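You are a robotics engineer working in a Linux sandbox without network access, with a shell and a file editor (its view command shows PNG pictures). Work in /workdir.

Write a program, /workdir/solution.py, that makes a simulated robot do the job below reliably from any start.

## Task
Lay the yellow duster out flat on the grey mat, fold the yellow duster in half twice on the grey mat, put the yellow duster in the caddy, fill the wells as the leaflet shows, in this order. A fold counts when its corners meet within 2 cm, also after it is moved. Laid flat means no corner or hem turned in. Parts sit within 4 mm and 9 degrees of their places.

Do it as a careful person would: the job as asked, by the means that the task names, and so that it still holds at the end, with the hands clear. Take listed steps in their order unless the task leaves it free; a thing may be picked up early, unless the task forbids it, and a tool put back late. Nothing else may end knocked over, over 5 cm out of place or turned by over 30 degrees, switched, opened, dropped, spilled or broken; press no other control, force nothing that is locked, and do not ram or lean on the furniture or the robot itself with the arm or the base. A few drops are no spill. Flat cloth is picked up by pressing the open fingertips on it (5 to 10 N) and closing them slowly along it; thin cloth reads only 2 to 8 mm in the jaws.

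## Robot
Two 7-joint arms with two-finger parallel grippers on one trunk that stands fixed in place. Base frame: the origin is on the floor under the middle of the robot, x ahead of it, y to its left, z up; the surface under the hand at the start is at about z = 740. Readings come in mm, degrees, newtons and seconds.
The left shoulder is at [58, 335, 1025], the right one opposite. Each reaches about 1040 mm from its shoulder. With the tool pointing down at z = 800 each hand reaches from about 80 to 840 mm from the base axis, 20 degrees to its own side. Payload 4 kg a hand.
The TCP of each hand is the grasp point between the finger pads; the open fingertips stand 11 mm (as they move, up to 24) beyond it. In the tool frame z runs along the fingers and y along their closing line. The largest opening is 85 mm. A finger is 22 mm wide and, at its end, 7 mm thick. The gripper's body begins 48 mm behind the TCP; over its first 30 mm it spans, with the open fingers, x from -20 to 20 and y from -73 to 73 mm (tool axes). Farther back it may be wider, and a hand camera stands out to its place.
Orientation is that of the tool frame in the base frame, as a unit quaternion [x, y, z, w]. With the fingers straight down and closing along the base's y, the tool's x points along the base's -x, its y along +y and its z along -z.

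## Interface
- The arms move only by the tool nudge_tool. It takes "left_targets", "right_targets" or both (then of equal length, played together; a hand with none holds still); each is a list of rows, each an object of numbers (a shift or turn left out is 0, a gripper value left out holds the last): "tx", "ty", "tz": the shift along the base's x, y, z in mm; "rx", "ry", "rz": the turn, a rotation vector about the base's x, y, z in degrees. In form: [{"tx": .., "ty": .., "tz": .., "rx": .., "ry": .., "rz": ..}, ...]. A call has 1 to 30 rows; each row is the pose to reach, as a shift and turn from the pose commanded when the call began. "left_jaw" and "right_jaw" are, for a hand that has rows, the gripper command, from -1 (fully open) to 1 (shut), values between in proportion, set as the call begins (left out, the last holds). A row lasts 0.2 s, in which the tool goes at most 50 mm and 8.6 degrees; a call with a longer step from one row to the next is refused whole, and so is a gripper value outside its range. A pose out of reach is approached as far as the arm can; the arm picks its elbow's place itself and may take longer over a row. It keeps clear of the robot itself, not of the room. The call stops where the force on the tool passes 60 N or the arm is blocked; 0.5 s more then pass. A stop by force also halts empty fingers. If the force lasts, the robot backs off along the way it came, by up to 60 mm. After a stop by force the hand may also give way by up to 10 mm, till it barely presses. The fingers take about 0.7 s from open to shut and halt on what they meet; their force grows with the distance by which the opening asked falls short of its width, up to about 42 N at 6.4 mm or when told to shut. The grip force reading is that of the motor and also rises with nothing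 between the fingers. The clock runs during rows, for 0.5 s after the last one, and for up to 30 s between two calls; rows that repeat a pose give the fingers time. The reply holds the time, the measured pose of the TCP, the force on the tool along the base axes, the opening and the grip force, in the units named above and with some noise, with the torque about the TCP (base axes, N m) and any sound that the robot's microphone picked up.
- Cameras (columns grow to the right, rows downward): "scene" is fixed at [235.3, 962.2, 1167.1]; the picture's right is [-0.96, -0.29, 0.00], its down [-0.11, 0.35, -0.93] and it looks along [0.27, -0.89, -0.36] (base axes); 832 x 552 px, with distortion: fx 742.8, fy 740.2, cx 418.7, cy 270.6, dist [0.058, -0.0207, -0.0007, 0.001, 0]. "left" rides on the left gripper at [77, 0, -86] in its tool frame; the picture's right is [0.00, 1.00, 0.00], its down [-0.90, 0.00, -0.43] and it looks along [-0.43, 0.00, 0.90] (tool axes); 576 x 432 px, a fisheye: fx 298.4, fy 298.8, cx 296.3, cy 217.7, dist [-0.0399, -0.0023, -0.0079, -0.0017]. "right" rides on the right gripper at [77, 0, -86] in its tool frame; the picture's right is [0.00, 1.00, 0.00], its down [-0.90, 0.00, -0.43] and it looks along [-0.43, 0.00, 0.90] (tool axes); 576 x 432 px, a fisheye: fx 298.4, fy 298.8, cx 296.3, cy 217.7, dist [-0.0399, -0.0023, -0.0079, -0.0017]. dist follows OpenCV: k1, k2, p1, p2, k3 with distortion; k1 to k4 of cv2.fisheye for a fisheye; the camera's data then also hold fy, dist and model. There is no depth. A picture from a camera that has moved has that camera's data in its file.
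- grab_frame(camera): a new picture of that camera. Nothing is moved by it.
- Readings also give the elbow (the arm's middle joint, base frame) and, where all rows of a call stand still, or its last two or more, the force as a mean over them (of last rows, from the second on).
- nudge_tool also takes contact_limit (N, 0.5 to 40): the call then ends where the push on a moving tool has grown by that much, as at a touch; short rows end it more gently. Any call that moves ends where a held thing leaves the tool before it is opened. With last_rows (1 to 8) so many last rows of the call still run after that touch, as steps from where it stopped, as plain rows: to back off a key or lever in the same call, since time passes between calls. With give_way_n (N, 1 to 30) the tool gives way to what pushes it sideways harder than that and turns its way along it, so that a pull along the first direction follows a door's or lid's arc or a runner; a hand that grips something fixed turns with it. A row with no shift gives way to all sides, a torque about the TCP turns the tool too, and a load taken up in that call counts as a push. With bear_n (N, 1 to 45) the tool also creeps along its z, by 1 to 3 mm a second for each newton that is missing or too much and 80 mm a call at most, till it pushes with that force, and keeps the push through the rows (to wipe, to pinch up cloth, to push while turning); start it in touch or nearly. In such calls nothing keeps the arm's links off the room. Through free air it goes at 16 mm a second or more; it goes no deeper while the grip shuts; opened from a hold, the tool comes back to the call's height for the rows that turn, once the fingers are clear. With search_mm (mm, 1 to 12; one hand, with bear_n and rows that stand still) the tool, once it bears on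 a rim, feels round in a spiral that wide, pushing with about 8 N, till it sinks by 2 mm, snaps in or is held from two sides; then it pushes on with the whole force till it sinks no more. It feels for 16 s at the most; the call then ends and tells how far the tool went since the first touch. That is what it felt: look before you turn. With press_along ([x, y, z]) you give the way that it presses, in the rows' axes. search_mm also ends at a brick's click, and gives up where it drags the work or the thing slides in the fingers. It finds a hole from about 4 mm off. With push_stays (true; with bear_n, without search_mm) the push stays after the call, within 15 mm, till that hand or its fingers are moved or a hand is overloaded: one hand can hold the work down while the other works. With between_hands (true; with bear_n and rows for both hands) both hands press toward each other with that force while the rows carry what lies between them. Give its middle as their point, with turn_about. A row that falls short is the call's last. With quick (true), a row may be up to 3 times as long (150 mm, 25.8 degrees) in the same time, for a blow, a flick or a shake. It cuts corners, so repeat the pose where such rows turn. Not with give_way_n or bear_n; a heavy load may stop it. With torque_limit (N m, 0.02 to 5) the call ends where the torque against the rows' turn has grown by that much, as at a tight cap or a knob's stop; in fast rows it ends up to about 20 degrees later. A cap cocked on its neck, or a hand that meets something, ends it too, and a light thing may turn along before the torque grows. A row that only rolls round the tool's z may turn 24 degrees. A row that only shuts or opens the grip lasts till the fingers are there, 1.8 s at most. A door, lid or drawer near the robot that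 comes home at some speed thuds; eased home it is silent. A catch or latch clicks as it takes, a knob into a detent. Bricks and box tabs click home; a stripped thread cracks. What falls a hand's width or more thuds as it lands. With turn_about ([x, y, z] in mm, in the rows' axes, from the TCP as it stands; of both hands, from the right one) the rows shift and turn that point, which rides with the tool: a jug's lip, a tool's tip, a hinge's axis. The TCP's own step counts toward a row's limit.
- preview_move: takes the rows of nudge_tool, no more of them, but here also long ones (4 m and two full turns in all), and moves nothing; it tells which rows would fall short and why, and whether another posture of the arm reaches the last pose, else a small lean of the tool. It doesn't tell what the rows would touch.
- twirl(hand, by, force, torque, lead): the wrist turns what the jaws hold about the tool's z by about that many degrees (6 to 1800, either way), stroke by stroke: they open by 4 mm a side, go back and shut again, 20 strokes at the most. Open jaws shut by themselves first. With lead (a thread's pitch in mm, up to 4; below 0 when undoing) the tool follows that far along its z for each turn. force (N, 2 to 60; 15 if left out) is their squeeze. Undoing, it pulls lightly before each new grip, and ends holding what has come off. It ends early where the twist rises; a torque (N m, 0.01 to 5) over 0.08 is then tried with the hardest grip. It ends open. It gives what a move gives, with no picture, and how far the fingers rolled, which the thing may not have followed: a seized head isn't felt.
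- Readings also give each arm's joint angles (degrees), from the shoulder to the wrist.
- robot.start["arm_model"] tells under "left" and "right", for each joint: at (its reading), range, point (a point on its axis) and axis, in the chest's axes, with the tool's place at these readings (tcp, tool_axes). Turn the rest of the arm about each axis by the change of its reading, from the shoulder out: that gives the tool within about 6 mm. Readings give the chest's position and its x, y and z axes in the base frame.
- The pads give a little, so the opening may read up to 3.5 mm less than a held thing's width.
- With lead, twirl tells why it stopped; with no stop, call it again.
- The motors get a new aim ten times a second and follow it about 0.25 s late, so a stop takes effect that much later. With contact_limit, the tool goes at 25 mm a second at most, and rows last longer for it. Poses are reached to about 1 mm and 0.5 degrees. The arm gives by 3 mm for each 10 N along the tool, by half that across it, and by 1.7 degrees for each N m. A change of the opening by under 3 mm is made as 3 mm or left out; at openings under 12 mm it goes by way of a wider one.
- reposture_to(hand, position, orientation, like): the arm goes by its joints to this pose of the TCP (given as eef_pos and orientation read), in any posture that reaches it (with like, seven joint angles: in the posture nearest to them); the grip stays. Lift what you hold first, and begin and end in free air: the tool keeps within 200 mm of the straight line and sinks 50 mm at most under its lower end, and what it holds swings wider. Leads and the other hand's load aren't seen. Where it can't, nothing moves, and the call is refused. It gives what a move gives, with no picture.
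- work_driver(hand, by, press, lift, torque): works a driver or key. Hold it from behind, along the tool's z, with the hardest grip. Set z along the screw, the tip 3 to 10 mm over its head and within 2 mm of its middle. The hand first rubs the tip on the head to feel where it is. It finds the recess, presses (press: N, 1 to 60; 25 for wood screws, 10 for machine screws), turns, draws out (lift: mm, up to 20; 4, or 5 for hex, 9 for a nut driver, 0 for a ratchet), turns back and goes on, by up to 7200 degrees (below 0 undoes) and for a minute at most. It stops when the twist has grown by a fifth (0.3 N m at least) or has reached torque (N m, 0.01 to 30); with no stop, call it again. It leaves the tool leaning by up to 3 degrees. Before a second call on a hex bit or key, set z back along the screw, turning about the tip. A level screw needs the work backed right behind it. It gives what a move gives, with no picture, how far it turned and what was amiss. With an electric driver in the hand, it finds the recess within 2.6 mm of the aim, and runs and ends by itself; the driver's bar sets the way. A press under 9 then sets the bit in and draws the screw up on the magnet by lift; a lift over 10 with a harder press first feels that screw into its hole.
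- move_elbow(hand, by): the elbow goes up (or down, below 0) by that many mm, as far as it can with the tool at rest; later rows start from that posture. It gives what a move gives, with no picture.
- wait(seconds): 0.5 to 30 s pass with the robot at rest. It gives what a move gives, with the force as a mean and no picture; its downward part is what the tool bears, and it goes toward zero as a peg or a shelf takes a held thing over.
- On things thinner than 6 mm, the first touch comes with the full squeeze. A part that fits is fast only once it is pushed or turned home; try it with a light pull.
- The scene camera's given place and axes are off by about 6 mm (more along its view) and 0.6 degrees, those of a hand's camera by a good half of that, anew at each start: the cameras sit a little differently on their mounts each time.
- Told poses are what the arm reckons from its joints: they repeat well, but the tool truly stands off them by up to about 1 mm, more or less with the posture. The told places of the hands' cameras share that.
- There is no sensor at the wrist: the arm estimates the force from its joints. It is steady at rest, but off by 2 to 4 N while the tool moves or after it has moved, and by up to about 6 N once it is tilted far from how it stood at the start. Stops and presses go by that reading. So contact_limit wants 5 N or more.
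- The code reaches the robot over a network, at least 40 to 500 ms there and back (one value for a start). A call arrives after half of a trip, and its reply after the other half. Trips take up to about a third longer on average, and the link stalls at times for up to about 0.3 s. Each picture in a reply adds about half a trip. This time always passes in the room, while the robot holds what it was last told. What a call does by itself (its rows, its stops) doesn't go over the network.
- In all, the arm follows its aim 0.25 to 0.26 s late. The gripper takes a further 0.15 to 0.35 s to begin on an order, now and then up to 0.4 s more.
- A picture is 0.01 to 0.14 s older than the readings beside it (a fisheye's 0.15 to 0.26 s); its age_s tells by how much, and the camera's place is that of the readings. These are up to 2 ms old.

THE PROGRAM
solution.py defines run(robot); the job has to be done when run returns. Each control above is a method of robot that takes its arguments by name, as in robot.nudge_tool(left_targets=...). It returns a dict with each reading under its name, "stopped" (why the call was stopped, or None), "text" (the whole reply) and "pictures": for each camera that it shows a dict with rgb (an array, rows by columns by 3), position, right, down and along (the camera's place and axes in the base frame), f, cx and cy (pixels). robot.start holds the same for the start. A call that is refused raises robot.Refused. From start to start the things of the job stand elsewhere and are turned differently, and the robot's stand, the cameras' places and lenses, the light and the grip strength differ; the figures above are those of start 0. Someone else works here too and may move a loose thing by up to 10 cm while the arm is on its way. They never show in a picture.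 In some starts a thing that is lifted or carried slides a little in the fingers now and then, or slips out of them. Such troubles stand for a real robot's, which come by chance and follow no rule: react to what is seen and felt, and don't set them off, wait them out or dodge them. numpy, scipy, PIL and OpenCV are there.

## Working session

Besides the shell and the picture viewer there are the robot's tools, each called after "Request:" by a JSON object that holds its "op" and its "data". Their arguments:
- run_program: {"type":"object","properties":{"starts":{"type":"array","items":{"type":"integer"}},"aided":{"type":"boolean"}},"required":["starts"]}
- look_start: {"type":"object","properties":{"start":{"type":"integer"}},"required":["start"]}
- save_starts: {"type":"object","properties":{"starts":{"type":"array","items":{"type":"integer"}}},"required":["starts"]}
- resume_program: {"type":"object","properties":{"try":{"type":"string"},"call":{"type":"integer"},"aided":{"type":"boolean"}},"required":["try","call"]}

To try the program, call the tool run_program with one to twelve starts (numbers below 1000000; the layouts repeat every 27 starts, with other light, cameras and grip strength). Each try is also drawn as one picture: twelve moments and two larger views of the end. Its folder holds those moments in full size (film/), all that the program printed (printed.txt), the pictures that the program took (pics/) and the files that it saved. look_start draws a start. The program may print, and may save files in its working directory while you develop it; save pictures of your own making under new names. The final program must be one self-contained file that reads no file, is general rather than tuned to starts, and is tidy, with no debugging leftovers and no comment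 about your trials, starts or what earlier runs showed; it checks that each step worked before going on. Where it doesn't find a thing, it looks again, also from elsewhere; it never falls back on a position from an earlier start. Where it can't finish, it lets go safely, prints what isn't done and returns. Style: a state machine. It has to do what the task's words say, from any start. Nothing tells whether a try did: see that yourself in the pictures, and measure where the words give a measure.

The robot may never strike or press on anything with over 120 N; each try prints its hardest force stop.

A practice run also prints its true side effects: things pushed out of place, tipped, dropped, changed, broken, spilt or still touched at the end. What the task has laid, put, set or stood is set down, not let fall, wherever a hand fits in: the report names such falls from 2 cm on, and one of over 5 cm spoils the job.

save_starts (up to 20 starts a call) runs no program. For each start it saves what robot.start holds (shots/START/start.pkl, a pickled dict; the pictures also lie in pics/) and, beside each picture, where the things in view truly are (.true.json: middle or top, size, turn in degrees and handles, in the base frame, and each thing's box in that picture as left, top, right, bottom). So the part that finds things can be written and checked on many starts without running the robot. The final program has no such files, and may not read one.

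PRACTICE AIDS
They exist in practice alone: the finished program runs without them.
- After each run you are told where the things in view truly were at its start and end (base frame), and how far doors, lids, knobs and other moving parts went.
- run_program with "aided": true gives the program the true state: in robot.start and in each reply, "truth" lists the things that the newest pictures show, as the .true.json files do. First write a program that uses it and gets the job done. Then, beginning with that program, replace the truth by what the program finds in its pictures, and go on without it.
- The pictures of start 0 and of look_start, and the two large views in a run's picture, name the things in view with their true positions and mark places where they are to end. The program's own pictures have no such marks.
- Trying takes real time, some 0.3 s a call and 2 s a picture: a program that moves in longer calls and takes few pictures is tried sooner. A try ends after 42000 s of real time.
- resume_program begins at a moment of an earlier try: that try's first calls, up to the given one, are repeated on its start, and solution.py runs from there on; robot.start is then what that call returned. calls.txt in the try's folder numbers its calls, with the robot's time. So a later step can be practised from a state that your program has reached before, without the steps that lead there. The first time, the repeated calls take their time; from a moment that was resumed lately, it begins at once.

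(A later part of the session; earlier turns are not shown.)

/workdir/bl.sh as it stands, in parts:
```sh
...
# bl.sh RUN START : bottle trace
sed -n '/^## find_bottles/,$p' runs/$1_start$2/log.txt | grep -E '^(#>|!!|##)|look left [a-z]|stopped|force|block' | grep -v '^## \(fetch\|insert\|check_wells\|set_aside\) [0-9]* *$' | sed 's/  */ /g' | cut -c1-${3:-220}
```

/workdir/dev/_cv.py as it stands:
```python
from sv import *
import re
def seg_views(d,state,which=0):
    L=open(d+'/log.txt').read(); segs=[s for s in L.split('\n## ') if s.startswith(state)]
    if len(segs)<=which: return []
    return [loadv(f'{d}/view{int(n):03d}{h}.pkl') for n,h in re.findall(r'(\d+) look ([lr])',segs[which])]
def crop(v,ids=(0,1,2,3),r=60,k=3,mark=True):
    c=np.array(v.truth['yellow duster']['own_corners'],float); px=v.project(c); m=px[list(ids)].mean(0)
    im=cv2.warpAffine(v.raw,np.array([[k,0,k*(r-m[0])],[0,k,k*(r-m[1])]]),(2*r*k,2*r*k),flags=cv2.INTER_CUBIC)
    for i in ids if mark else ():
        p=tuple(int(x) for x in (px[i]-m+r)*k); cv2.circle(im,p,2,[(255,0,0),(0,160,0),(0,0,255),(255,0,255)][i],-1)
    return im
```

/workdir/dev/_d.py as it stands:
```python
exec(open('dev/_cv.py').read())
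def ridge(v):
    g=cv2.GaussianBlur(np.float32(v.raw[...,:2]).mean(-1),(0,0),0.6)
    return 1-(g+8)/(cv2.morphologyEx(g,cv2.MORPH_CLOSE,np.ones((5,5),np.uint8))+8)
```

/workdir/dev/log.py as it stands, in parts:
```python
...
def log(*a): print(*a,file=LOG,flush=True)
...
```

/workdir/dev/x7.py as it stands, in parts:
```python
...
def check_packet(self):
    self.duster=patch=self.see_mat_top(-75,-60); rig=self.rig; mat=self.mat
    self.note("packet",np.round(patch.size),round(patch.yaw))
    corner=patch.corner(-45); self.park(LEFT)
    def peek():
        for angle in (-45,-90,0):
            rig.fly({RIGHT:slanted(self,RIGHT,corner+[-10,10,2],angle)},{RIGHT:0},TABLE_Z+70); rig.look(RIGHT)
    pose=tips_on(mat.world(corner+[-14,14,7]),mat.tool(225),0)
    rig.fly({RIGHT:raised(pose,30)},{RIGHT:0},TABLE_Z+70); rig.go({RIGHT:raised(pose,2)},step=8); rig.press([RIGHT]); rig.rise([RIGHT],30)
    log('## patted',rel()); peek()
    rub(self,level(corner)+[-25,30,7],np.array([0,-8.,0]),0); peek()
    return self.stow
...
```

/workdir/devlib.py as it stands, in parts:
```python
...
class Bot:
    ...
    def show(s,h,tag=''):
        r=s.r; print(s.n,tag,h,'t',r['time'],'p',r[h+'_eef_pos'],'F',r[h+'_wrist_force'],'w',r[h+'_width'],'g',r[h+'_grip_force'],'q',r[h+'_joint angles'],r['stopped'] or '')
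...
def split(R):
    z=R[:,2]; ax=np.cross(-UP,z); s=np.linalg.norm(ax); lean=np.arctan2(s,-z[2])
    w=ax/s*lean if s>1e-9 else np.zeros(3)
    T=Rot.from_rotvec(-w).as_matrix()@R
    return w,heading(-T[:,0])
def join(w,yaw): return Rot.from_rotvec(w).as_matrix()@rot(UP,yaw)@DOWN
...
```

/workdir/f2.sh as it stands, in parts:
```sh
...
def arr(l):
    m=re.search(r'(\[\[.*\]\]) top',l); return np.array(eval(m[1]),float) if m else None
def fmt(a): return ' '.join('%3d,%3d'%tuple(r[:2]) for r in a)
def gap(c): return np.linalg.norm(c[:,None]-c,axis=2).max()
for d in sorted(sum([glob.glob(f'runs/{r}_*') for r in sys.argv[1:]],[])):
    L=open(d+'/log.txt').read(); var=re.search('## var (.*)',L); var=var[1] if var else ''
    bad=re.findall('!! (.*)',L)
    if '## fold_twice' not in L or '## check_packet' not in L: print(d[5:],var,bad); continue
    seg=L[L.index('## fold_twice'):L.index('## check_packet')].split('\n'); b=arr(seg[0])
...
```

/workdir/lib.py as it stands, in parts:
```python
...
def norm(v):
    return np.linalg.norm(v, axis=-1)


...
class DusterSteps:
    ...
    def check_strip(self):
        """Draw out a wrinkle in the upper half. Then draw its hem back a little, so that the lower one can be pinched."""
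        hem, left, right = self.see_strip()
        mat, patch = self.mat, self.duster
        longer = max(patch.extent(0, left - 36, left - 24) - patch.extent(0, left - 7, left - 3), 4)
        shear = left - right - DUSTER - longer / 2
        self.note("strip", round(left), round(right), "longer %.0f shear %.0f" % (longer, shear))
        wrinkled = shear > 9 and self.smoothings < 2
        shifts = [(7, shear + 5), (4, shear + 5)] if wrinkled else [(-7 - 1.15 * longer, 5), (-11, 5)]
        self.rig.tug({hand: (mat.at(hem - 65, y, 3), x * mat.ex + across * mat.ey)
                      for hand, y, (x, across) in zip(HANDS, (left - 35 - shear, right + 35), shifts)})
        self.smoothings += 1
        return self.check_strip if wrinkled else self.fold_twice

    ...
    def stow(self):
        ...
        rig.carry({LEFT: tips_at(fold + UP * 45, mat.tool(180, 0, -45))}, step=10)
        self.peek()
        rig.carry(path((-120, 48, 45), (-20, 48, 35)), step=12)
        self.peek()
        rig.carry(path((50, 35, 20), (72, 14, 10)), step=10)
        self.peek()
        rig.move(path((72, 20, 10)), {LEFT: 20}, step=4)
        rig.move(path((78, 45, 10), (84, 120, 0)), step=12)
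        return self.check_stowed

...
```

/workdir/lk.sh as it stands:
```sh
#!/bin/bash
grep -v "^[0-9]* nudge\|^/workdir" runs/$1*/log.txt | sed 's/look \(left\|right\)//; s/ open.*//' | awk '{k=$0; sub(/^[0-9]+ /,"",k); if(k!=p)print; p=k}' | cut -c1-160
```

Request:
{"op": "run_program", "data": {"starts": [387,388,389,390,391,392,393,394,395,396,397,398], "aided": true}}

```text
start 387: the program ran to its end; ended at 372 s after 190 calls; force stops 0; side effects: none; picture: runs/102_start387/film.png
truly, at the start (base frame, mm): yellow duster middle [714.0, -508.0, 741.0], its own corners [[901.0, -626.0, 741.0], [831.0, -332.0, 742.0], [535.0, -398.0, 741.0], [627.0, -639.0, 768.0]], 100% lying open; grey mat top [588.0, -142.0, 744.0], turned -90.0 degrees; caddy top [539.0, 159.0, 746.0], turned -90.0 degrees; caddy middle [588.0, 159.0, 755.0], turned -90.0 degrees; silver paint bottle middle [627.0, 378.0, 783.0], turned 75.0 degrees; gold paint bottle middle [518.0, 357.0, 783.0], turned -142.0 degrees; black paint bottle middle [614.0, 430.0, 783.0], turned 176.0 degrees; white glue bottle middle [695.0, 343.0, 792.0], turned 29.0 degrees; red paint dauber middle [422.0, 399.0, 751.0], turned 85.0 degrees; blue paint dauber middle [469.0, 442.0, 776.0], turned 94.0 degrees; green paint dauber middle [737.0, 434.0, 770.0], turned 46.0 degrees; orange paint dauber middle [625.0, 327.0, 776.0], turned -13.0 degrees; grey mat middle [588.0, -142.0, 742.0], turned -90.0 degrees
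truly, at the end (base frame, mm): yellow duster middle [538.0, 172.0, 749.0], its own corners [[607.0, 92.0, 748.0], [606.0, 97.0, 749.0], [604.0, 102.0, 757.0], [604.0, 99.0, 747.0]], 26% lying open; grey mat top [588.0, -142.0, 744.0], turned -90.0 degrees; caddy top [539.0, 160.0, 746.0], turned -90.0 degrees; caddy middle [588.0, 160.0, 755.0], turned -90.0 degrees; silver paint bottle middle [627.0, 378.0, 783.0], turned 75.0 degrees; gold paint bottle middle [518.0, 357.0, 783.0], turned -142.0 degrees; black paint bottle middle [614.0, 430.0, 783.0], turned 176.0 degrees; white glue bottle middle [695.0, 343.0, 792.0], turned 29.0 degrees; red paint dauber middle [422.0, 399.0, 751.0], turned 85.0 degrees; blue paint dauber middle [469.0, 442.0, 776.0], turned 94.0 degrees; green paint dauber middle [737.0, 434.0, 770.0], turned 46.0 degrees; orange paint dauber middle [625.0, 327.0, 776.0], turned -13.0 degrees; bottle board middle [598.0, 376.0, 743.0], turned -99.0 degrees; grey mat middle [588.0, -142.0, 742.0], turned -90.0 degrees; caddy leaflet middle [903.0, 185.0, 873.0], turned -90.0 degrees

start 388: the program ran to its end; ended at 411 s after 186 calls; force stops 0; side effects: none; picture: runs/102_start388/film.png
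truly, at the start (base frame, mm): yellow duster middle [681.0, -390.0, 741.0], its own corners [[900.0, -426.0, 741.0], [719.0, -183.0, 742.0], [473.0, -359.0, 741.0], [657.0, -496.0, 749.0]], 100% lying open; grey mat top [497.0, -66.0, 744.0], turned -87.0 degrees; caddy top [411.0, 263.0, 746.0], turned -96.0 degrees; caddy middle [460.0, 258.0, 755.0], turned -96.0 degrees; silver paint bottle middle [453.0, 573.0, 755.0], turned -3.0 degrees; gold paint bottle middle [533.0, 435.0, 783.0], turned -100.0 degrees; black paint bottle middle [560.0, 504.0, 783.0], turned -108.0 degrees; white glue bottle middle [701.0, 447.0, 757.0], turned -94.0 degrees; red paint dauber middle [385.0, 460.0, 776.0], turned -145.0 degrees; blue paint dauber middle [322.0, 512.0, 770.0], turned -168.0 degrees; green paint dauber middle [361.0, 417.0, 776.0], turned -72.0 degrees; orange paint dauber middle [383.0, 521.0, 776.0], turned 82.0 degrees; grey mat middle [497.0, -66.0, 742.0], turned -87.0 degrees; bottle board middle [480.0, 470.0, 743.0], turned -90.0 degrees; caddy leaflet middle [819.0, 188.0, 873.0], turned -84.0 degrees
truly, at the end (base frame, mm): yellow duster middle [413.0, 268.0, 749.0], its own corners [[476.0, 180.0, 748.0], [471.0, 185.0, 753.0], [474.0, 196.0, 756.0], [470.0, 190.0, 747.0]], 27% lying open; grey mat top [497.0, -66.0, 744.0], turned -87.0 degrees; caddy top [411.0, 263.0, 746.0], turned -96.0 degrees; caddy middle [460.0, 258.0, 755.0], turned -96.0 degrees; silver paint bottle middle [453.0, 573.0, 755.0], turned -3.0 degrees; gold paint bottle middle [533.0, 435.0, 783.0], turned -100.0 degrees; black paint bottle middle [560.0, 504.0, 783.0], turned -108.0 degrees; white glue bottle middle [701.0, 447.0, 757.0], turned -94.0 degrees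; red paint dauber middle [385.0, 460.0, 776.0], turned -145.0 degrees; blue paint dauber middle [322.0, 512.0, 770.0], turned -168.0 degrees; green paint dauber middle [361.0, 417.0, 776.0], turned -72.0 degrees; orange paint dauber middle [383.0, 521.0, 776.0], turned 82.0 degrees; bottle board middle [480.0, 470.0, 743.0], turned -90.0 degrees; grey mat middle [497.0, -66.0, 742.0], turned -87.0 degrees; caddy leaflet middle [819.0, 188.0, 873.0], turned -84.0 degrees

start 389: the program ran to its end; ended at 378 s after 190 calls; force stops 0; side effects: none; picture: runs/102_start389/film.png
truly, at the start (base frame, mm): yellow duster middle [735.0, -456.0, 741.0], its own corners [[940.0, -536.0, 741.0], [815.0, -261.0, 742.0], [538.0, -385.0, 741.0], [680.0, -540.0, 749.0]], 98% lying open; grey mat top [595.0, -100.0, 744.0], turned -86.0 degrees; caddy top [531.0, 220.0, 746.0], turned -90.0 degrees; caddy middle [580.0, 220.0, 755.0], turned -90.0 degrees; silver paint bottle middle [399.0, 395.0, 755.0], turned -94.0 degrees; gold paint bottle middle [690.0, 477.0, 783.0], turned -159.0 degrees; black paint bottle middle [715.0, 368.0, 783.0], turned -123.0 degrees; white glue bottle middle [648.0, 558.0, 757.0], turned -7.0 degrees; red paint dauber middle [423.0, 445.0, 770.0], turned -60.0 degrees; blue paint dauber middle [628.0, 443.0, 776.0], turned 170.0 degrees; green paint dauber middle [520.0, 338.0, 769.0], turned 103.0 degrees; orange paint dauber middle [580.0, 337.0, 770.0], turned 56.0 degrees; grey mat middle [595.0, -100.0, 742.0], turned -86.0 degrees; bottle board middle [595.0, 422.0, 743.0], turned -93.0 degrees
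truly, at the end (base frame, mm): yellow duster middle [531.0, 227.0, 749.0], its own corners [[602.0, 148.0, 747.0], [603.0, 154.0, 749.0], [599.0, 158.0, 757.0], [599.0, 157.0, 747.0]], 27% lying open; grey mat top [595.0, -100.0, 744.0], turned -86.0 degrees; caddy top [531.0, 220.0, 746.0], turned -90.0 degrees; caddy middle [580.0, 220.0, 755.0], turned -90.0 degrees; silver paint bottle middle [399.0, 395.0, 755.0], turned -94.0 degrees; gold paint bottle middle [690.0, 477.0, 783.0], turned -159.0 degrees; black paint bottle middle [715.0, 368.0, 783.0], turned -123.0 degrees; white glue bottle middle [648.0, 558.0, 757.0], turned -7.0 degrees; red paint dauber middle [423.0, 445.0, 770.0], turned -60.0 degrees; blue paint dauber middle [628.0, 443.0, 776.0], turned 170.0 degrees; green paint dauber middle [512.0, 339.0, 769.0], turned 114.0 degrees; orange paint dauber middle [580.0, 337.0, 770.0], turned 56.0 degrees; bottle board middle [595.0, 422.0, 743.0], turned -93.0 degrees; grey mat middle [595.0, -100.0, 742.0], turned -86.0 degrees; caddy leaflet middle [908.0, 171.0, 873.0], turned -87.0 degrees

start 390: the program ran to its end; ended at 684 s after 322 calls; force stops 0; side effects: none; picture: runs/102_start390/film.png
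truly, at the start (base frame, mm): yellow duster middle [648.0, -307.0, 741.0], its own corners [[828.0, -436.0, 741.0], [778.0, -138.0, 742.0], [478.0, -182.0, 745.0], [528.0, -480.0, 741.0]], 100% lying open; grey mat top [490.0, -22.0, 744.0], turned -88.0 degrees; caddy top [446.0, 322.0, 746.0], turned -93.0 degrees; caddy middle [495.0, 319.0, 755.0], turned -93.0 degrees; silver paint bottle middle [366.0, 499.0, 783.0], turned -55.0 degrees; gold paint bottle middle [452.0, 579.0, 783.0], turned -13.0 degrees; black paint bottle middle [551.0, 499.0, 783.0], turned -14.0 degrees; white glue bottle middle [679.0, 522.0, 772.0], turned 68.0 degrees; red paint dauber middle [583.0, 583.0, 776.0], turned -178.0 degrees; blue paint dauber middle [338.0, 558.0, 776.0], turned 150.0 degrees; green paint dauber middle [390.0, 635.0, 751.0], turned -176.0 degrees; orange paint dauber middle [429.0, 528.0, 776.0], turned -91.0 degrees; grey mat middle [490.0, -22.0, 742.0], turned -88.0 degrees; bottle board middle [468.0, 527.0, 743.0], turned -87.0 degrees; caddy leaflet middle [807.0, 350.0, 873.0], turned -86.0 degrees
truly, at the end (base frame, mm): yellow duster middle [444.0, 334.0, 749.0], its own corners [[509.0, 250.0, 748.0], [507.0, 253.0, 749.0], [510.0, 264.0, 756.0], [504.0, 260.0, 747.0]], 27% lying open; grey mat top [490.0, -22.0, 744.0], turned -88.0 degrees; caddy top [446.0, 322.0, 746.0], turned -93.0 degrees; caddy middle [495.0, 319.0, 755.0], turned -93.0 degrees; silver paint bottle middle [366.0, 499.0, 783.0], turned -55.0 degrees; gold paint bottle middle [452.0, 579.0, 783.0], turned -13.0 degrees; black paint bottle middle [551.0, 499.0, 783.0], turned -14.0 degrees; white glue bottle middle [679.0, 522.0, 772.0], turned 68.0 degrees;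 red paint dauber middle [583.0, 583.0, 776.0], turned -178.0 degrees; blue paint dauber middle [338.0, 558.0, 776.0], turned 150.0 degrees; green paint dauber middle [390.0, 635.0, 751.0], turned -176.0 degrees; orange paint dauber middle [429.0, 528.0, 776.0], turned -91.0 degrees; bottle board middle [468.0, 527.0, 743.0], turned -87.0 degrees; caddy leaflet middle [807.0, 350.0, 873.0], turned -86.0 degrees; grey mat middle [490.0, -22.0, 742.0], turned -88.0 degrees

start 391: the program ran to its end; ended at 379 s after 187 calls; force stops 0; side effects: none; picture: runs/102_start391/film.png
truly, at the start (base frame, mm): yellow duster middle [786.0, -355.0, 740.0], its own corners [[957.0, -493.0, 739.0], [924.0, -192.0, 742.0], [622.0, -225.0, 741.0], [667.0, -493.0, 704.0]], 100% lying open; grey mat top [592.0, -7.0, 744.0], turned -94.0 degrees; caddy top [560.0, 335.0, 746.0], turned -90.0 degrees; caddy middle [609.0, 335.0, 755.0], turned -90.0 degrees; silver paint bottle middle [532.0, 494.0, 783.0], turned 15.0 degrees; gold paint bottle middle [662.0, 578.0, 783.0], turned 151.0 degrees; black paint bottle middle [592.0, 584.0, 783.0], turned -35.0 degrees; white glue bottle middle [680.0, 496.0, 792.0], turned -94.0 degrees; red paint dauber middle [523.0, 599.0, 776.0], turned 41.0 degrees; blue paint dauber middle [754.0, 498.0, 751.0], turned 88.0 degrees; green paint dauber middle [609.0, 486.0, 776.0], turned 121.0 degrees; orange paint dauber middle [455.0, 556.0, 776.0], turned -38.0 degrees; grey mat middle [592.0, -7.0, 742.0], turned -94.0 degrees; bottle board middle [577.0, 536.0, 743.0], turned -94.0 degrees
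truly, at the end (base frame, mm): yellow duster middle [557.0, 342.0, 749.0], its own corners [[628.0, 262.0, 748.0], [624.0, 262.0, 748.0], [625.0, 274.0, 759.0], [622.0, 269.0, 747.0]], 26% lying open; grey mat top [593.0, -7.0, 744.0], turned -94.0 degrees; caddy top [560.0, 335.0, 746.0], turned -90.0 degrees; caddy middle [609.0, 335.0, 755.0], turned -90.0 degrees; silver paint bottle middle [532.0, 494.0, 783.0], turned 15.0 degrees; gold paint bottle middle [662.0, 578.0, 783.0], turned 151.0 degrees; black paint bottle middle [592.0, 584.0, 783.0], turned -35.0 degrees; white glue bottle middle [680.0, 496.0, 792.0], turned -94.0 degrees; red paint dauber middle [523.0, 599.0, 776.0], turned 41.0 degrees; blue paint dauber middle [754.0, 498.0, 751.0], turned 88.0 degrees; green paint dauber middle [609.0, 486.0, 776.0], turned 121.0 degrees; orange paint dauber middle [455.0, 556.0, 776.0], turned -38.0 degrees; bottle board middle [577.0, 536.0, 743.0], turned -94.0 degrees; grey mat middle [593.0, -7.0, 742.0], turned -94.0 degrees; caddy leaflet middle [924.0, 304.0, 873.0], turned -92.0 degrees

start 392: the program ran to its end; ended at 349 s after 191 calls; force stops 0; side effects: none; picture: runs/102_start392/film.png
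truly, at the start (base frame, mm): yellow duster middle [827.0, -425.0, 741.0], its own corners [[1011.0, -545.0, 741.0], [949.0, -252.0, 742.0], [652.0, -308.0, 741.0], [714.0, -597.0, 732.0]], 100% lying open; grey mat top [641.0, -110.0, 744.0], turned -87.0 degrees; caddy top [577.0, 206.0, 746.0], turned -90.0 degrees; caddy middle [626.0, 207.0, 755.0], turned -90.0 degrees; silver paint bottle middle [556.0, 330.0, 773.0], turned 21.0 degrees; gold paint bottle middle [720.0, 382.0, 783.0], turned -38.0 degrees; black paint bottle middle [487.0, 478.0, 783.0], turned 78.0 degrees; white glue bottle middle [847.0, 419.0, 757.0], turned 83.0 degrees; red paint dauber middle [684.0, 515.0, 751.0], turned 179.0 degrees; blue paint dauber middle [531.0, 432.0, 776.0], turned -104.0 degrees; green paint dauber middle [641.0, 515.0, 751.0], turned 1.0 degrees; orange paint dauber middle [612.0, 366.0, 776.0], turned -115.0 degrees; bottle board middle [630.0, 420.0, 743.0], turned -90.0 degrees; grey mat middle [641.0, -110.0, 742.0], turned -87.0 degrees
truly, at the end (base frame, mm): yellow duster middle [579.0, 216.0, 750.0], its own corners [[651.0, 136.0, 748.0], [645.0, 137.0, 749.0], [660.0, 167.0, 755.0], [641.0, 139.0, 747.0]], 27% lying open; grey mat top [641.0, -110.0, 744.0], turned -87.0 degrees; caddy top [577.0, 206.0, 746.0], turned -90.0 degrees; caddy middle [626.0, 207.0, 755.0], turned -90.0 degrees; silver paint bottle middle [556.0, 330.0, 773.0], turned 20.0 degrees; gold paint bottle middle [720.0, 383.0, 783.0], turned -38.0 degrees; black paint bottle middle [487.0, 479.0, 783.0], turned 78.0 degrees; white glue bottle middle [847.0, 419.0, 757.0], turned 83.0 degrees; red paint dauber middle [684.0, 516.0, 751.0], turned 179.0 degrees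; blue paint dauber middle [531.0, 433.0, 776.0], turned -104.0 degrees; green paint dauber middle [641.0, 516.0, 751.0], turned 1.0 degrees; orange paint dauber middle [612.0, 367.0, 776.0], turned -115.0 degrees; bottle board middle [630.0, 421.0, 743.0], turned -90.0 degrees; grey mat middle [641.0, -110.0, 742.0], turned -87.0 degrees; caddy leaflet middle [976.0, 243.0, 873.0], turned -97.0 degrees

start 393: the program ran to its end; ended at 359 s after 195 calls; force stops 0; side effects: none; picture: runs/102_start393/film.png
truly, at the start (base frame, mm): yellow duster middle [539.0, -368.0, 741.0], its own corners [[748.0, -438.0, 741.0], [611.0, -168.0, 745.0], [339.0, -302.0, 741.0], [476.0, -543.0, 709.0]], 100% lying open; grey mat top [432.0, -71.0, 744.0], turned -90.0 degrees; caddy top [392.0, 263.0, 746.0], turned -91.0 degrees; caddy middle [441.0, 262.0, 755.0], turned -91.0 degrees; silver paint bottle middle [409.0, 580.0, 755.0], turned -2.0 degrees; gold paint bottle middle [552.0, 576.0, 755.0], turned -5.0 degrees; black paint bottle middle [471.0, 589.0, 755.0], turned 178.0 degrees; white glue bottle middle [524.0, 471.0, 792.0], turned -59.0 degrees; red paint dauber middle [610.0, 406.0, 751.0], turned 89.0 degrees; blue paint dauber middle [447.0, 476.0, 776.0], turned -124.0 degrees; green paint dauber middle [341.0, 441.0, 776.0], turned 83.0 degrees; orange paint dauber middle [302.0, 582.0, 751.0], turned -178.0 degrees; grey mat middle [432.0, -71.0, 742.0], turned -90.0 degrees; bottle board middle [430.0, 470.0, 743.0], turned -90.0 degrees; caddy leaflet middle [761.0, 240.0, 873.0], turned -87.0 degrees
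truly, at the end (base frame, mm): yellow duster middle [388.0, 271.0, 749.0], its own corners [[457.0, 191.0, 748.0], [455.0, 196.0, 752.0], [454.0, 200.0, 758.0], [453.0, 197.0, 747.0]], 26% lying open; grey mat top [432.0, -72.0, 744.0], turned -90.0 degrees; caddy top [392.0, 263.0, 746.0], turned -91.0 degrees; caddy middle [441.0, 262.0, 755.0], turned -91.0 degrees; silver paint bottle middle [409.0, 580.0, 755.0], turned -2.0 degrees; gold paint bottle middle [552.0, 576.0, 755.0], turned -5.0 degrees; black paint bottle middle [471.0, 589.0, 755.0], turned 178.0 degrees; white glue bottle middle [524.0, 471.0, 792.0], turned -59.0 degrees; red paint dauber middle [610.0, 406.0, 751.0], turned 89.0 degrees; blue paint dauber middle [447.0, 476.0, 776.0], turned -124.0 degrees; green paint dauber middle [341.0, 441.0, 776.0], turned 83.0 degrees; orange paint dauber middle [302.0, 582.0, 751.0], turned -178.0 degrees; bottle board middle [430.0, 470.0, 743.0], turned -90.0 degrees; grey mat middle [432.0, -72.0, 742.0], turned -90.0 degrees; caddy leaflet middle [761.0, 240.0, 873.0], turned -87.0 degrees

start 394: the program ran to its end; ended at 385 s after 192 calls; force stops 0; side effects: none; picture: runs/102_start394/film.png
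truly, at the start (base frame, mm): yellow duster middle [748.0, -341.0, 741.0], its own corners [[927.0, -468.0, 741.0], [874.0, -170.0, 742.0], [576.0, -224.0, 741.0], [636.0, -499.0, 765.0]], 100% lying open; grey mat top [533.0, -19.0, 744.0], turned -92.0 degrees; caddy top [503.0, 311.0, 746.0], turned -91.0 degrees; caddy middle [552.0, 310.0, 755.0], turned -91.0 degrees; silver paint bottle middle [565.0, 488.0, 783.0], turned -90.0 degrees; gold paint bottle middle [420.0, 543.0, 783.0], turned -97.0 degrees; black paint bottle middle [724.0, 488.0, 755.0], turned -90.0 degrees; white glue bottle middle [438.0, 489.0, 792.0], turned -126.0 degrees; red paint dauber middle [587.0, 552.0, 776.0], turned -175.0 degrees; blue paint dauber middle [709.0, 578.0, 751.0], turned 90.0 degrees; green paint dauber middle [372.0, 499.0, 770.0], turned 180.0 degrees; orange paint dauber middle [508.0, 615.0, 751.0], turned 179.0 degrees; bottle board middle [530.0, 520.0, 743.0], turned -90.0 degrees; grey mat middle [533.0, -19.0, 742.0], turned -92.0 degrees; caddy leaflet middle [873.0, 272.0, 873.0], turned -79.0 degrees
truly, at the end (base frame, mm): yellow duster middle [501.0, 320.0, 749.0], its own corners [[574.0, 242.0, 748.0], [569.0, 246.0, 749.0], [571.0, 254.0, 758.0], [565.0, 246.0, 747.0]], 27% lying open; grey mat top [533.0, -19.0, 744.0], turned -92.0 degrees; caddy top [503.0, 311.0, 746.0], turned -91.0 degrees; caddy middle [552.0, 310.0, 755.0], turned -91.0 degrees; silver paint bottle middle [565.0, 488.0, 783.0], turned -90.0 degrees; gold paint bottle middle [420.0, 543.0, 783.0], turned -97.0 degrees; black paint bottle middle [724.0, 488.0, 755.0], turned -90.0 degrees; white glue bottle middle [438.0, 489.0, 792.0], turned -126.0 degrees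; red paint dauber middle [587.0, 552.0, 776.0], turned -175.0 degrees; blue paint dauber middle [709.0, 578.0, 751.0], turned 90.0 degrees; green paint dauber middle [372.0, 499.0, 770.0], turned 180.0 degrees; orange paint dauber middle [508.0, 615.0, 751.0], turned 179.0 degrees; bottle board middle [530.0, 520.0, 743.0], turned -90.0 degrees; grey mat middle [533.0, -19.0, 742.0], turned -92.0 degrees; caddy leaflet middle [873.0, 272.0, 873.0], turned -79.0 degrees

start 395: the program ran to its end; ended at 62 s after 21 calls; force stops 0; side effects: none; picture: runs/102_start395/film.png
truly, at the start (base frame, mm): yellow duster middle [662.0, -500.0, 741.0], its own corners [[869.0, -579.0, 741.0], [741.0, -304.0, 742.0], [465.0, -428.0, 741.0], [604.0, -600.0, 746.0]], 100% lying open; grey mat top [495.0, -170.0, 744.0], turned -88.0 degrees; caddy top [431.0, 170.0, 746.0], turned -90.0 degrees; caddy middle [480.0, 170.0, 755.0], turned -90.0 degrees; silver paint bottle middle [516.0, 360.0, 783.0], turned -82.0 degrees; gold paint bottle middle [576.0, 432.0, 783.0], turned -82.0 degrees; black paint bottle middle [488.0, 415.0, 783.0], turned 65.0 degrees; white glue bottle middle [672.0, 373.0, 757.0], turned -59.0 degrees; red paint dauber middle [415.0, 364.0, 776.0], turned -47.0 degrees; blue paint dauber middle [368.0, 405.0, 776.0], turned -82.0 degrees; green paint dauber middle [338.0, 359.0, 776.0], turned -118.0 degrees; orange paint dauber middle [382.0, 318.0, 776.0], turned -78.0 degrees; grey mat middle [495.0, -170.0, 742.0], turned -88.0 degrees; bottle board middle [477.0, 387.0, 743.0], turned -82.0 degrees; caddy leaflet middle [803.0, 181.0, 873.0], turned -88.0 degrees
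truly, at the end (base frame, mm): yellow duster middle [659.0, -498.0, 741.0], its own corners [[866.0, -577.0, 741.0], [735.0, -304.0, 742.0], [466.0, -423.0, 741.0], [602.0, -598.0, 744.0]], 98% lying open; grey mat top [495.0, -170.0, 744.0], turned -88.0 degrees; caddy top [431.0, 170.0, 746.0], turned -90.0 degrees; caddy middle [480.0, 170.0, 755.0], turned -90.0 degrees; silver paint bottle middle [516.0, 360.0, 783.0], turned -82.0 degrees; gold paint bottle middle [576.0, 432.0, 783.0], turned -82.0 degrees; black paint bottle middle [488.0, 415.0, 783.0], turned 65.0 degrees; white glue bottle middle [672.0, 373.0, 757.0], turned -59.0 degrees; red paint dauber middle [415.0, 364.0, 776.0], turned -47.0 degrees; blue paint dauber middle [368.0, 405.0, 776.0], turned -82.0 degrees; green paint dauber middle [338.0, 359.0, 776.0], turned -118.0 degrees; orange paint dauber middle [382.0, 318.0, 776.0], turned -78.0 degrees; grey mat middle [495.0, -170.0, 742.0], turned -88.0 degrees
lay_flat: the left hand does not hold the duster

start 396: the program ran to its end; ended at 405 s after 193 calls; force stops 0; side effects: none; picture: runs/102_start396/film.png
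truly, at the start (base frame, mm): yellow duster middle [758.0, -410.0, 741.0], its own corners [[964.0, -493.0, 741.0], [844.0, -215.0, 742.0], [563.0, -330.0, 741.0], [687.0, -599.0, 760.0]], 100% lying open; grey mat top [533.0, -101.0, 744.0], turned -90.0 degrees; caddy top [504.0, 211.0, 746.0], turned -87.0 degrees; caddy middle [553.0, 214.0, 755.0], turned -87.0 degrees; silver paint bottle middle [551.0, 393.0, 783.0], turned -1.0 degrees; gold paint bottle middle [638.0, 469.0, 783.0], turned 7.0 degrees; black paint bottle middle [491.0, 468.0, 783.0], turned 94.0 degrees; white glue bottle middle [620.0, 376.0, 792.0], turned -90.0 degrees; red paint dauber middle [536.0, 446.0, 776.0], turned -110.0 degrees; blue paint dauber middle [432.0, 436.0, 776.0], turned -72.0 degrees; green paint dauber middle [698.0, 368.0, 751.0], turned 93.0 degrees; orange paint dauber middle [379.0, 495.0, 770.0], turned -16.0 degrees; grey mat middle [533.0, -101.0, 742.0], turned -90.0 degrees; bottle board middle [515.0, 409.0, 743.0], turned -90.0 degrees; caddy leaflet middle [854.0, 270.0, 873.0], turned -92.0 degrees
truly, at the end (base frame, mm): yellow duster middle [504.0, 220.0, 749.0], its own corners [[583.0, 147.0, 748.0], [579.0, 154.0, 749.0], [575.0, 153.0, 756.0], [577.0, 150.0, 747.0]], 26% lying open; grey mat top [533.0, -101.0, 744.0], turned -90.0 degrees; caddy top [504.0, 211.0, 746.0], turned -87.0 degrees; caddy middle [553.0, 214.0, 755.0], turned -87.0 degrees; silver paint bottle middle [551.0, 393.0, 783.0], turned -1.0 degrees; gold paint bottle middle [638.0, 469.0, 783.0], turned 7.0 degrees; black paint bottle middle [491.0, 468.0, 783.0], turned 94.0 degrees; white glue bottle middle [620.0, 376.0, 792.0], turned -90.0 degrees; red paint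 dauber middle [536.0, 446.0, 776.0], turned -110.0 degrees; blue paint dauber middle [432.0, 436.0, 776.0], turned -72.0 degrees; green paint dauber middle [698.0, 368.0, 751.0], turned 93.0 degrees; orange paint dauber middle [379.0, 495.0, 770.0], turned -16.0 degrees; bottle board middle [515.0, 409.0, 743.0], turned -90.0 degrees; caddy leaflet middle [854.0, 270.0, 873.0], turned -92.0 degrees; grey mat middle [533.0, -101.0, 742.0], turned -90.0 degrees

start 397: the program ran to its end; ended at 355 s after 179 calls; force stops 0; side effects: none; picture: runs/102_start397/film.png
truly, at the start (base frame, mm): yellow duster middle [697.0, -361.0, 740.0], its own corners [[893.0, -460.0, 741.0], [796.0, -174.0, 742.0], [508.0, -271.0, 741.0], [620.0, -461.0, 753.0]], 99% lying open; grey mat top [545.0, -10.0, 744.0], turned -91.0 degrees; caddy top [478.0, 308.0, 746.0], turned -91.0 degrees; caddy middle [527.0, 307.0, 755.0], turned -91.0 degrees; silver paint bottle middle [575.0, 460.0, 783.0], turned -141.0 degrees; gold paint bottle middle [688.0, 628.0, 755.0], turned -18.0 degrees; black paint bottle middle [490.0, 525.0, 783.0], turned 73.0 degrees; white glue bottle middle [737.0, 480.0, 757.0], turned 94.0 degrees; red paint dauber middle [538.0, 434.0, 751.0], turned 64.0 degrees; blue paint dauber middle [425.0, 527.0, 776.0], turned -22.0 degrees; green paint dauber middle [632.0, 546.0, 776.0], turned -180.0 degrees; orange paint dauber middle [345.0, 501.0, 751.0], turned -89.0 degrees; bottle board middle [530.0, 520.0, 743.0], turned -90.0 degrees; grey mat middle [545.0, -10.0, 742.0], turned -91.0 degrees; caddy leaflet middle [865.0, 366.0, 873.0], turned -96.0 degrees
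truly, at the end (base frame, mm): yellow duster middle [476.0, 318.0, 749.0], its own corners [[545.0, 239.0, 747.0], [543.0, 244.0, 749.0], [542.0, 247.0, 759.0], [542.0, 247.0, 747.0]], 26% lying open; grey mat top [545.0, -10.0, 744.0], turned -91.0 degrees; caddy top [478.0, 308.0, 746.0], turned -91.0 degrees; caddy middle [527.0, 307.0, 755.0], turned -91.0 degrees; silver paint bottle middle [575.0, 460.0, 783.0], turned -141.0 degrees; gold paint bottle middle [688.0, 628.0, 755.0], turned -18.0 degrees; black paint bottle middle [490.0, 525.0, 783.0], turned 73.0 degrees; white glue bottle middle [737.0, 480.0, 757.0], turned 94.0 degrees; red paint dauber middle [538.0, 434.0, 751.0], turned 64.0 degrees; blue paint dauber middle [425.0, 527.0, 776.0], turned -22.0 degrees; green paint dauber middle [632.0, 546.0, 776.0], turned -180.0 degrees; orange paint dauber middle [345.0, 501.0, 751.0], turned -89.0 degrees; bottle board middle [530.0, 520.0, 743.0], turned -90.0 degrees; grey mat middle [545.0, -10.0, 742.0], turned -91.0 degrees; caddy leaflet middle [865.0, 366.0, 873.0], turned -96.0 degrees

start 398: the program ran to its end; ended at 425 s after 198 calls; force stops 0; side effects: none; picture: runs/102_start398/film.png
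truly, at the start (base frame, mm): yellow duster middle [712.0, -327.0, 741.0], its own corners [[923.0, -394.0, 741.0], [782.0, -126.0, 742.0], [512.0, -264.0, 741.0], [663.0, -499.0, 749.0]], 100% lying open; grey mat top [543.0, 10.0, 744.0], turned -92.0 degrees; caddy top [481.0, 320.0, 746.0], turned -90.0 degrees; caddy middle [530.0, 320.0, 755.0], turned -90.0 degrees; silver paint bottle middle [534.0, 457.0, 783.0], turned 176.0 degrees; gold paint bottle middle [417.0, 489.0, 783.0], turned 33.0 degrees; black paint bottle middle [659.0, 534.0, 783.0], turned -179.0 degrees; white glue bottle middle [492.0, 560.0, 792.0], turned 50.0 degrees; red paint dauber middle [406.0, 540.0, 776.0], turned 17.0 degrees; blue paint dauber middle [545.0, 505.0, 776.0], turned -3.0 degrees; green paint dauber middle [491.0, 435.0, 772.0], turned 12.0 degrees; orange paint dauber middle [651.0, 580.0, 776.0], turned 179.0 degrees; grey mat middle [543.0, 10.0, 742.0], turned -92.0 degrees; bottle board middle [523.0, 515.0, 743.0], turned -90.0 degrees; caddy leaflet middle [873.0, 274.0, 873.0], turned -96.0 degrees
truly, at the end (base frame, mm): yellow duster middle [481.0, 328.0, 749.0], its own corners [[557.0, 250.0, 749.0], [544.0, 247.0, 749.0], [548.0, 258.0, 756.0], [545.0, 254.0, 748.0]], 27% lying open; grey mat top [542.0, 10.0, 744.0], turned -92.0 degrees; caddy top [481.0, 320.0, 746.0], turned -90.0 degrees; caddy middle [530.0, 320.0, 755.0], turned -90.0 degrees; silver paint bottle middle [534.0, 457.0, 783.0], turned 176.0 degrees; gold paint bottle middle [417.0, 489.0, 783.0], turned 33.0 degrees; black paint bottle middle [659.0, 534.0, 783.0], turned -179.0 degrees; white glue bottle middle [492.0, 560.0, 792.0], turned 50.0 degrees; red paint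 dauber middle [406.0, 540.0, 776.0], turned 17.0 degrees; blue paint dauber middle [545.0, 505.0, 776.0], turned -3.0 degrees; green paint dauber middle [491.0, 435.0, 772.0], turned 12.0 degrees; orange paint dauber middle [651.0, 580.0, 776.0], turned 179.0 degrees; bottle board middle [523.0, 515.0, 743.0], turned -90.0 degrees; grey mat middle [542.0, 10.0, 742.0], turned -92.0 degrees; caddy leaflet middle [873.0, 274.0, 873.0], turned -96.0 degrees
```

```bash
cd /workdir; cat > f3.sh <<'S'
#!/bin/bash
# f3.sh RUN : one line a start: corners c0 c1 c2 relative to c3 at the strip, the packet, after the pat, before the stow and at the end
python - "$@" <<'P'
import glob,re,sys,numpy as np
def arr(l):
    m=re.search(r'(\[\[.*\]\]) top',l); return np.array(eval(m[1]),float) if m else None
def fmt(a): return ' '.join('%3d,%3d'%tuple(r[:2]) for r in a)
def gap(c): return np.linalg.norm(c[:,None]-c,axis=2).max()
def one(c): return fmt((c-c[3])[:3])+' z%2d =%2d'%(c[2,2]-c[3,2],gap(c))
for d in sorted(sum([glob.glob(f'runs/{r}_*') for r in sys.argv[1:]],[])):
    L=open(d+'/log.txt').read(); var=re.search('## var (.*)',L); var=var[1] if var else ''
    bad=re.findall('!! (.*)',L); out=[d[-3:],var]
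    def at(s): return L[L.rindex('## '+s):].split('\n')
    def look(s): return arr(next((l for l in at(s) if ' look ' in l),at(s)[0]))
    try:
        if '## fold_twice' in L: b=arr(at('fold_twice')[0]); out+=['|',fmt([b[0]-b[3],b[1]-b[2]]),'w'+' '.join(re.findall('#> grip (.*)',L[:L.find('## find_bottles')]))]
        if '## check_packet' in L: out+=['|',one(arr(next(l for l in L[L.index('## check_packet'):].split('\n') if ' look ' in l)))]
        if '## patted' in L: out+=['|',one(look('patted'))]
        if '## stow' in L: out+=['|',one(arr(at('stow')[0]))]
        if '## check_stowed' in L: out+=['|',one(look('check_stowed'))]
    except Exception as e: out+=[repr(e)]
    print(*out,*bad)
P
S
./f3.sh 102
```

```text
387 38 82 18 66 |  -7,-10   0, -7 w4.2 |   2, -8   1, -4   0,  9 z21 =26 |   2, -8   2, -5   1,  3 z 9 =13 |   2,-10   1, -8  -1, -2 z 8 =11 |   3, -7   2, -2   0,  3 z10 =13
388 46 82 18 66 |  -6,-14   0, -5 w4.2 |   3,-14  -4, -3  -3, 12 z16 =31 |   3,-14  -3, -5  -1, 10 z10 =26 |   2,-18  -5,-12  -1,  2 z 9 =22 |   5,-10   1, -5   4,  6 z 9 =17
389 38 104 30 66 |  -8,-11   1, -8 w5.2 |   0,-13   0,-13  -1, -1 z20 =23 |   0,-13   1,-13  -1, -6 z 6 =13 |   0,-13   1,-14  -2,-11 z 6 =14 |   3, -9   4, -4   0,  1 z10 =14
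390 46 104 30 66 |  -7,-16   0, -4 w3.5 |   4,-13   2,-13   3,  6 z19 =26 |   4,-13   2,-13   4,  0 z 8 =14 |   4,-14   2,-18   5, -7 z 7 =18 |   4,-10   2, -7   6,  4 z 9 =16
391 38 82 18 76 |  -6,-14  -1, -7 w3.5 |   7, -9   0,-14   0,  3 z19 =25 |   7, -9   0,-14   2,  0 z12 =18 |   7,-12   0,-18   1, -6 z10 =18 |   6, -6   2, -7   2,  5 z12 =16
392 46 82 18 76 |  -3,-10  -2, -6 w3.1 |   8, -3  -2, -1  -2, 14 z18 =26 |   8, -3  -2, -2  -1, 12 z13 =21 |   8, -3  -3, -8   0,  5 z10 =16 |  10, -3   4, -2  21, 27 z 8 =35
393 38 104 30 76 |  -5,-14   1, -4 w3.7 |   3, -8   2, -9   0, -1 z14 =15 |   3, -8   2, -9   1, -2 z10 =11 |   3, -9   2,-10   1, -6 z 9 =10 |   4, -6   2, -1   1,  3 z11 =13
394 46 104 30 76 |  -3,-11   0, -6 w3.6 |   9, -4   4, -4   3,  9 z20 =23 |   9, -4   4, -4   5,  5 z11 =14 |   9, -4   3, -8   5, -2 z 8 =10 |   9, -4   4,  0   6,  8 z11 =15
395 38 82 18 90 lay_flat the left hand does not hold the duster
396 46 82 18 90 |  -6,-11   0, -8 w2.7 |   4, -5   0,  1  -3,  5 z10 =15 |   4, -5   0,  1  -3,  5 z 8 =14 |   4, -5   0,  0  -4,  1 z 9 =12 |   6, -3   2,  4  -2,  3 z 9 =12
397 38 104 30 90 |  -4,-12  -2, -6 w4.4 |   1, -9   0,-11   2, -5 z11 =12 |   1, -9   0,-11   2, -5 z 9 =11 |   2,-11   1,-14   0,-10 z10 =14 |   3, -8   1, -3   0,  0 z12 =14
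398 46 104 30 90 |  -7, -9  -2, -4 w3.2 |  12, -2  -4,-10   1,  6 z15 =22 |  12, -2  -3,-10   1,  4 z12 =18 |  12, -3  -4,-14   0, -2 z 7 =19 |  12, -4  -1, -7   3,  4 z 8 =13
```

```bash
cd /workdir; ./lk.sh 102_start390 | sed -n '/## lay_flat/,/## fold_once/p' | grep -v "^## check_flat\|^[0-9]" | cut -c1-120 | head -50; echo; tail -14 runs/102_start395/log.txt | cut -c1-200; echo; sed -n '/## stow/,$p' runs/102_start392/log.txt | cut -c1-170
```

```text
## lay_flat 22 [[302, -423, -3], [288, -121, -2], [-14, -128, 1], [-3, -428, -3]] top 1
#> [274. 298. 294. 270.] [11. 22. 16.  3.] 0.78
## stretch 51 [[166, -108, 1], [149, 159, 1], [-134, 187, 17], [-76, -98, 1]] top 26
#> [291. 295. 292. 243.] [13.  5. -0.  7.] 0.826
## stretch 63 [[152, -162, 1], [142, 131, 3], [-152, 142, 9], [-68, -113, 1]] top 16
#> [295. 299. 271. 268.] [13.  4.  0. -1.] 0.866
## stretch 75 [[163, -147, 1], [151, 150, 2], [-149, 146, 2], [-67, -113, 1]] top 15
#> [295. 292. 296. 248.] [12.  5. -1.  4.] 0.85
## stretch 87 [[145, -161, 1], [142, 136, 2], [-152, 145, 5], [-73, -123, 1]] top 14
#> [293. 295. 291. 254.] [14.  4.  1.  4.] 0.853
## stretch 100 [[146, -160, 1], [143, 134, 2], [-153, 144, 5], [-70, -121, 1]] top 14
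#> [287. 297. 290. 254.] [15.  2.  0.  4.] 0.849
## stretch 112 [[150, -158, 1], [142, 133, 2], [-156, 140, 4], [-68, -121, 1]] top 14
#> [297. 294. 292. 247.] [11.  4.  1.  5.] 0.847
## stretch 120 [[126, -175, 1], [140, 123, 2], [-156, 144, 3], [-78, -130, 1]] top 14
#> [299. 300. 290. 259.] [12.  3. -1.  6.] 0.878
## stretch 132 [[153, -155, 1], [152, 144, 3], [-149, 146, 3], [-78, -131, 1]] top 15
#> [296. 298. 291. 265.] [12.  1.  4.  5.] 0.873
## stretch 144 [[135, -167, 1], [148, 131, 3], [-151, 149, 3], [-100, -140, 1]] top 15
#> [292. 298. 291. 266.] [14.  2.  5.  4.] 0.87
## stretch 156 [[139, -165, 1], [146, 129, 2], [-155, 144, 3], [-101, -141, 1]] top 15
#> [297. 299. 291. 270.] [11.  2.  3.  6.] 0.883
## stretch 169 [[152, -157, 1], [151, 143, 3], [-150, 145, 3], [-99, -141, 1]] top 17
#> [298. 299. 293. 272.] [13.  1.  8.  6.] 0.878
## stretch 179 [[112, -192, 0], [142, 106, 3], [-157, 137, 3], [-134, -148, 1]] top 14
#> [297. 298. 290. 287.] [11.  2.  6.  5.] 0.907
## stretch 191 [[153, -155, 1], [150, 145, 2], [-151, 142, 2], [-134, -148, 1]] top 16
#> [296. 298. 293. 297.] [12.  1.  9.  6.] 0.917
## fold_once 203 [[146, -161, 1], [149, 139, 2], [-151, 145, 3], [-154, -149, 1]] top 15

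12 nudge t46 r p[660, -448, 1044] F[-1, 0, 0] w85.3 g0 q[-18, 47, -23, 37, 17, 98, 114]  
13 look right [[356, -423, -3], [239, -143, -2], [-42, -256, -3], [90, -433, 2]] top 8 open 1.00
## clear_corners 13 [[356, -423, -3], [239, -143, -2], [-42, -256, -3], [90, -433, 2]] top 8 open 1.00
## lay_flat 13 [[356, -423, -3], [239, -143, -2], [-42, -256, -3], [90, -433, 2]] top 8 open 1.00
14 nudge t50 r p[719, -364, 868] F[0, 0, 0] w85.3 g0 q[-8, 51, -6, 62, 1, 59, 28]  
15 nudge t55 l p[428, -415, 809] F[1, 0, 3] w38.0 g0 q[88, 74, 34, 45, 16, 40, -74]  
16 look left [[356, -423, -3], [239, -143, -2], [-42, -256, -3], [90, -433, 2]] top 8 open 1.00
17 nudge t57 l p[487, -436, 770] F[0, 0, 4] w38.0 g0 q[79, 84, 31, 27, 14, 45, -69]  
18 nudge t58 l p[486, -435, 766] F[0, 0, 6] w38.0 g0 q[79, 84, 31, 27, 14, 45, -70]  
19 nudge t60 l p[486, -435, 766] F[0, 1, 7] w0.0 g18 q[79, 84, 31, 27, 14, 45, -70]  
20 nudge t60 l p[486, -435, 767] F[0, 0, 5] w0.0 g18 q[79, 84, 31, 27, 14, 45, -69]  
21 nudge t61 l p[486, -435, 771] F[1, 0, 4] w0.0 g18 q[79, 83, 31, 27, 14, 45, -69]  
!! lay_flat the left hand does not hold the duster
## end 21 [[353, -421, -3], [233, -143, -2], [-40, -251, -3], [88, -431, 0]] top 9 open 0.98

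## stow 168 [[-13, -155, 2], [-24, -160, 1], [-21, -147, 11], [-21, -152, 1]] top 22 open 0.27
169 nudge t309 r p[577, -404, 983] F[2, 0, 0] w0.0 g32 q[-18, 33, -18, 74, 10, 74, 53]  
170 nudge t312 l p[627, 202, 977] F[0, -1, -2] w85.3 g0 q[14, 40, 3, 60, -2, 79, 58]  
171 look left [[-13, -155, 2], [-24, -160, 1], [-21, -147, 11], [-21, -152, 1]] top 22 open 0.27
172 nudge t316 l p[531, -117, 870] F[0, 0, -1] w50.3 g0 q[50, 56, 17, 50, -15, 76, -36]  
173 look left [[-13, -155, 2], [-24, -160, 1], [-21, -147, 11], [-21, -152, 1]] top 22 open 0.27
174 nudge t319 l p[550, -108, 832] F[0, -1, -3] w50.3 g0 q[10, 54, -24, 89, -49, 28, 17]  
175 nudge t320 l p[551, -107, 781] F[0, 0, -2] w50.3 g0 q[8, 60, -28, 89, -51, 22, 23]  
176 nudge t322 l p[551, -127, 783] F[1, -2, -2] w50.3 g0 q[11, 60, -27, 87, -50, 23, 21]  
177 nudge t323 l p[552, -122, 781] F[2, -1, -3] w42.5 g0 q[11, 61, -27, 87, -50, 23, 22]  
178 nudge t325 l p[551, -120, 780] F[1, -1, -2] w34.3 g0 q[10, 61, -27, 88, -50, 23, 22]  
179 nudge t326 l p[551, -116, 778] F[1, -1, -4] w26.5 g0 q[10, 61, -28, 88, -51, 22, 23]  
180 nudge t327 l p[550, -112, 776] F[2, -2, -3] w18.4 g0 q[9, 61, -28, 88, -50, 22, 23]  
181 nudge t328 l p[552, -111, 774] F[1, 0, -2] w10.5 g0 q[9, 61, -28, 89, -50, 21, 24]  
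182 nudge t330 l p[550, -107, 772] F[1, -2, -1] w2.4 g6 q[8, 62, -28, 89, -50, 22, 24]  
183 nudge t331 l p[550, -107, 772] F[1, -1, -1] w4.4 g0 q[8, 62, -28, 89, -50, 22, 24]  
184 nudge t332 l p[550, -107, 772] F[1, -2, 0] w2.0 g40 q[8, 62, -28, 89, -50, 22, 24]  
185 nudge t333 l p[549, -102, 806] F[1, -3, -3] w1.7 g40 q[8, 57, -27, 90, -50, 25, 21]  
186 nudge t339 l p[577, 201, 814] F[0, 0, -4] w1.7 g40 q[-15, 50, -15, 90, -32, 49, 27]  
187 nudge t342 l p[577, 283, 786] F[1, 2, 2] w2.0 g41 q[-1, 46, 1, 91, -16, 44, 13]  
188 nudge t343 l p[576, 284, 787] F[0, 1, 0] w20.1 g0 q[0, 45, 2, 91, -15, 45, 12]  
189 nudge t345 l p[576, 292, 891] F[0, 0, -1] w20.1 g0 q[10, 36, 10, 85, -7, 59, 1]  
## check_stowed 189 [[23, 245, 4], [17, 246, 5], [34, 275, 11], [13, 248, 3]] top 31 open 0.27
190 nudge t349 l p[577, 206, 973] F[0, 0, -2] w20.1 g0 q[6, 34, -13, 74, 8, 73, 71]  
191 look left [[23, 245, 4], [17, 246, 5], [34, 275, 11], [13, 248, 3]] top 31 open 0.27
## end 191 [[23, 245, 4], [17, 246, 5], [34, 275, 11], [13, 248, 3]] top 31 open 0.27
```

```bash
cd /workdir; python - <<'E'
exec(open('dev/_d.py').read())
a=seg_views('runs/102_start390','check_flat',3)[:1]+seg_views('runs/102_start390','check_flat',8)[:1]
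b=seg_views('runs/102_start395','find_duster')[:1]+seg_views('runs/102_start395','lay_flat')
c=seg_views('runs/102_start392','stow')[-1:]+seg_views('runs/102_start392','check_stowed')
show([v.raw for v in a+b+c],3,0.75)
E
```

```text
(no output)
```

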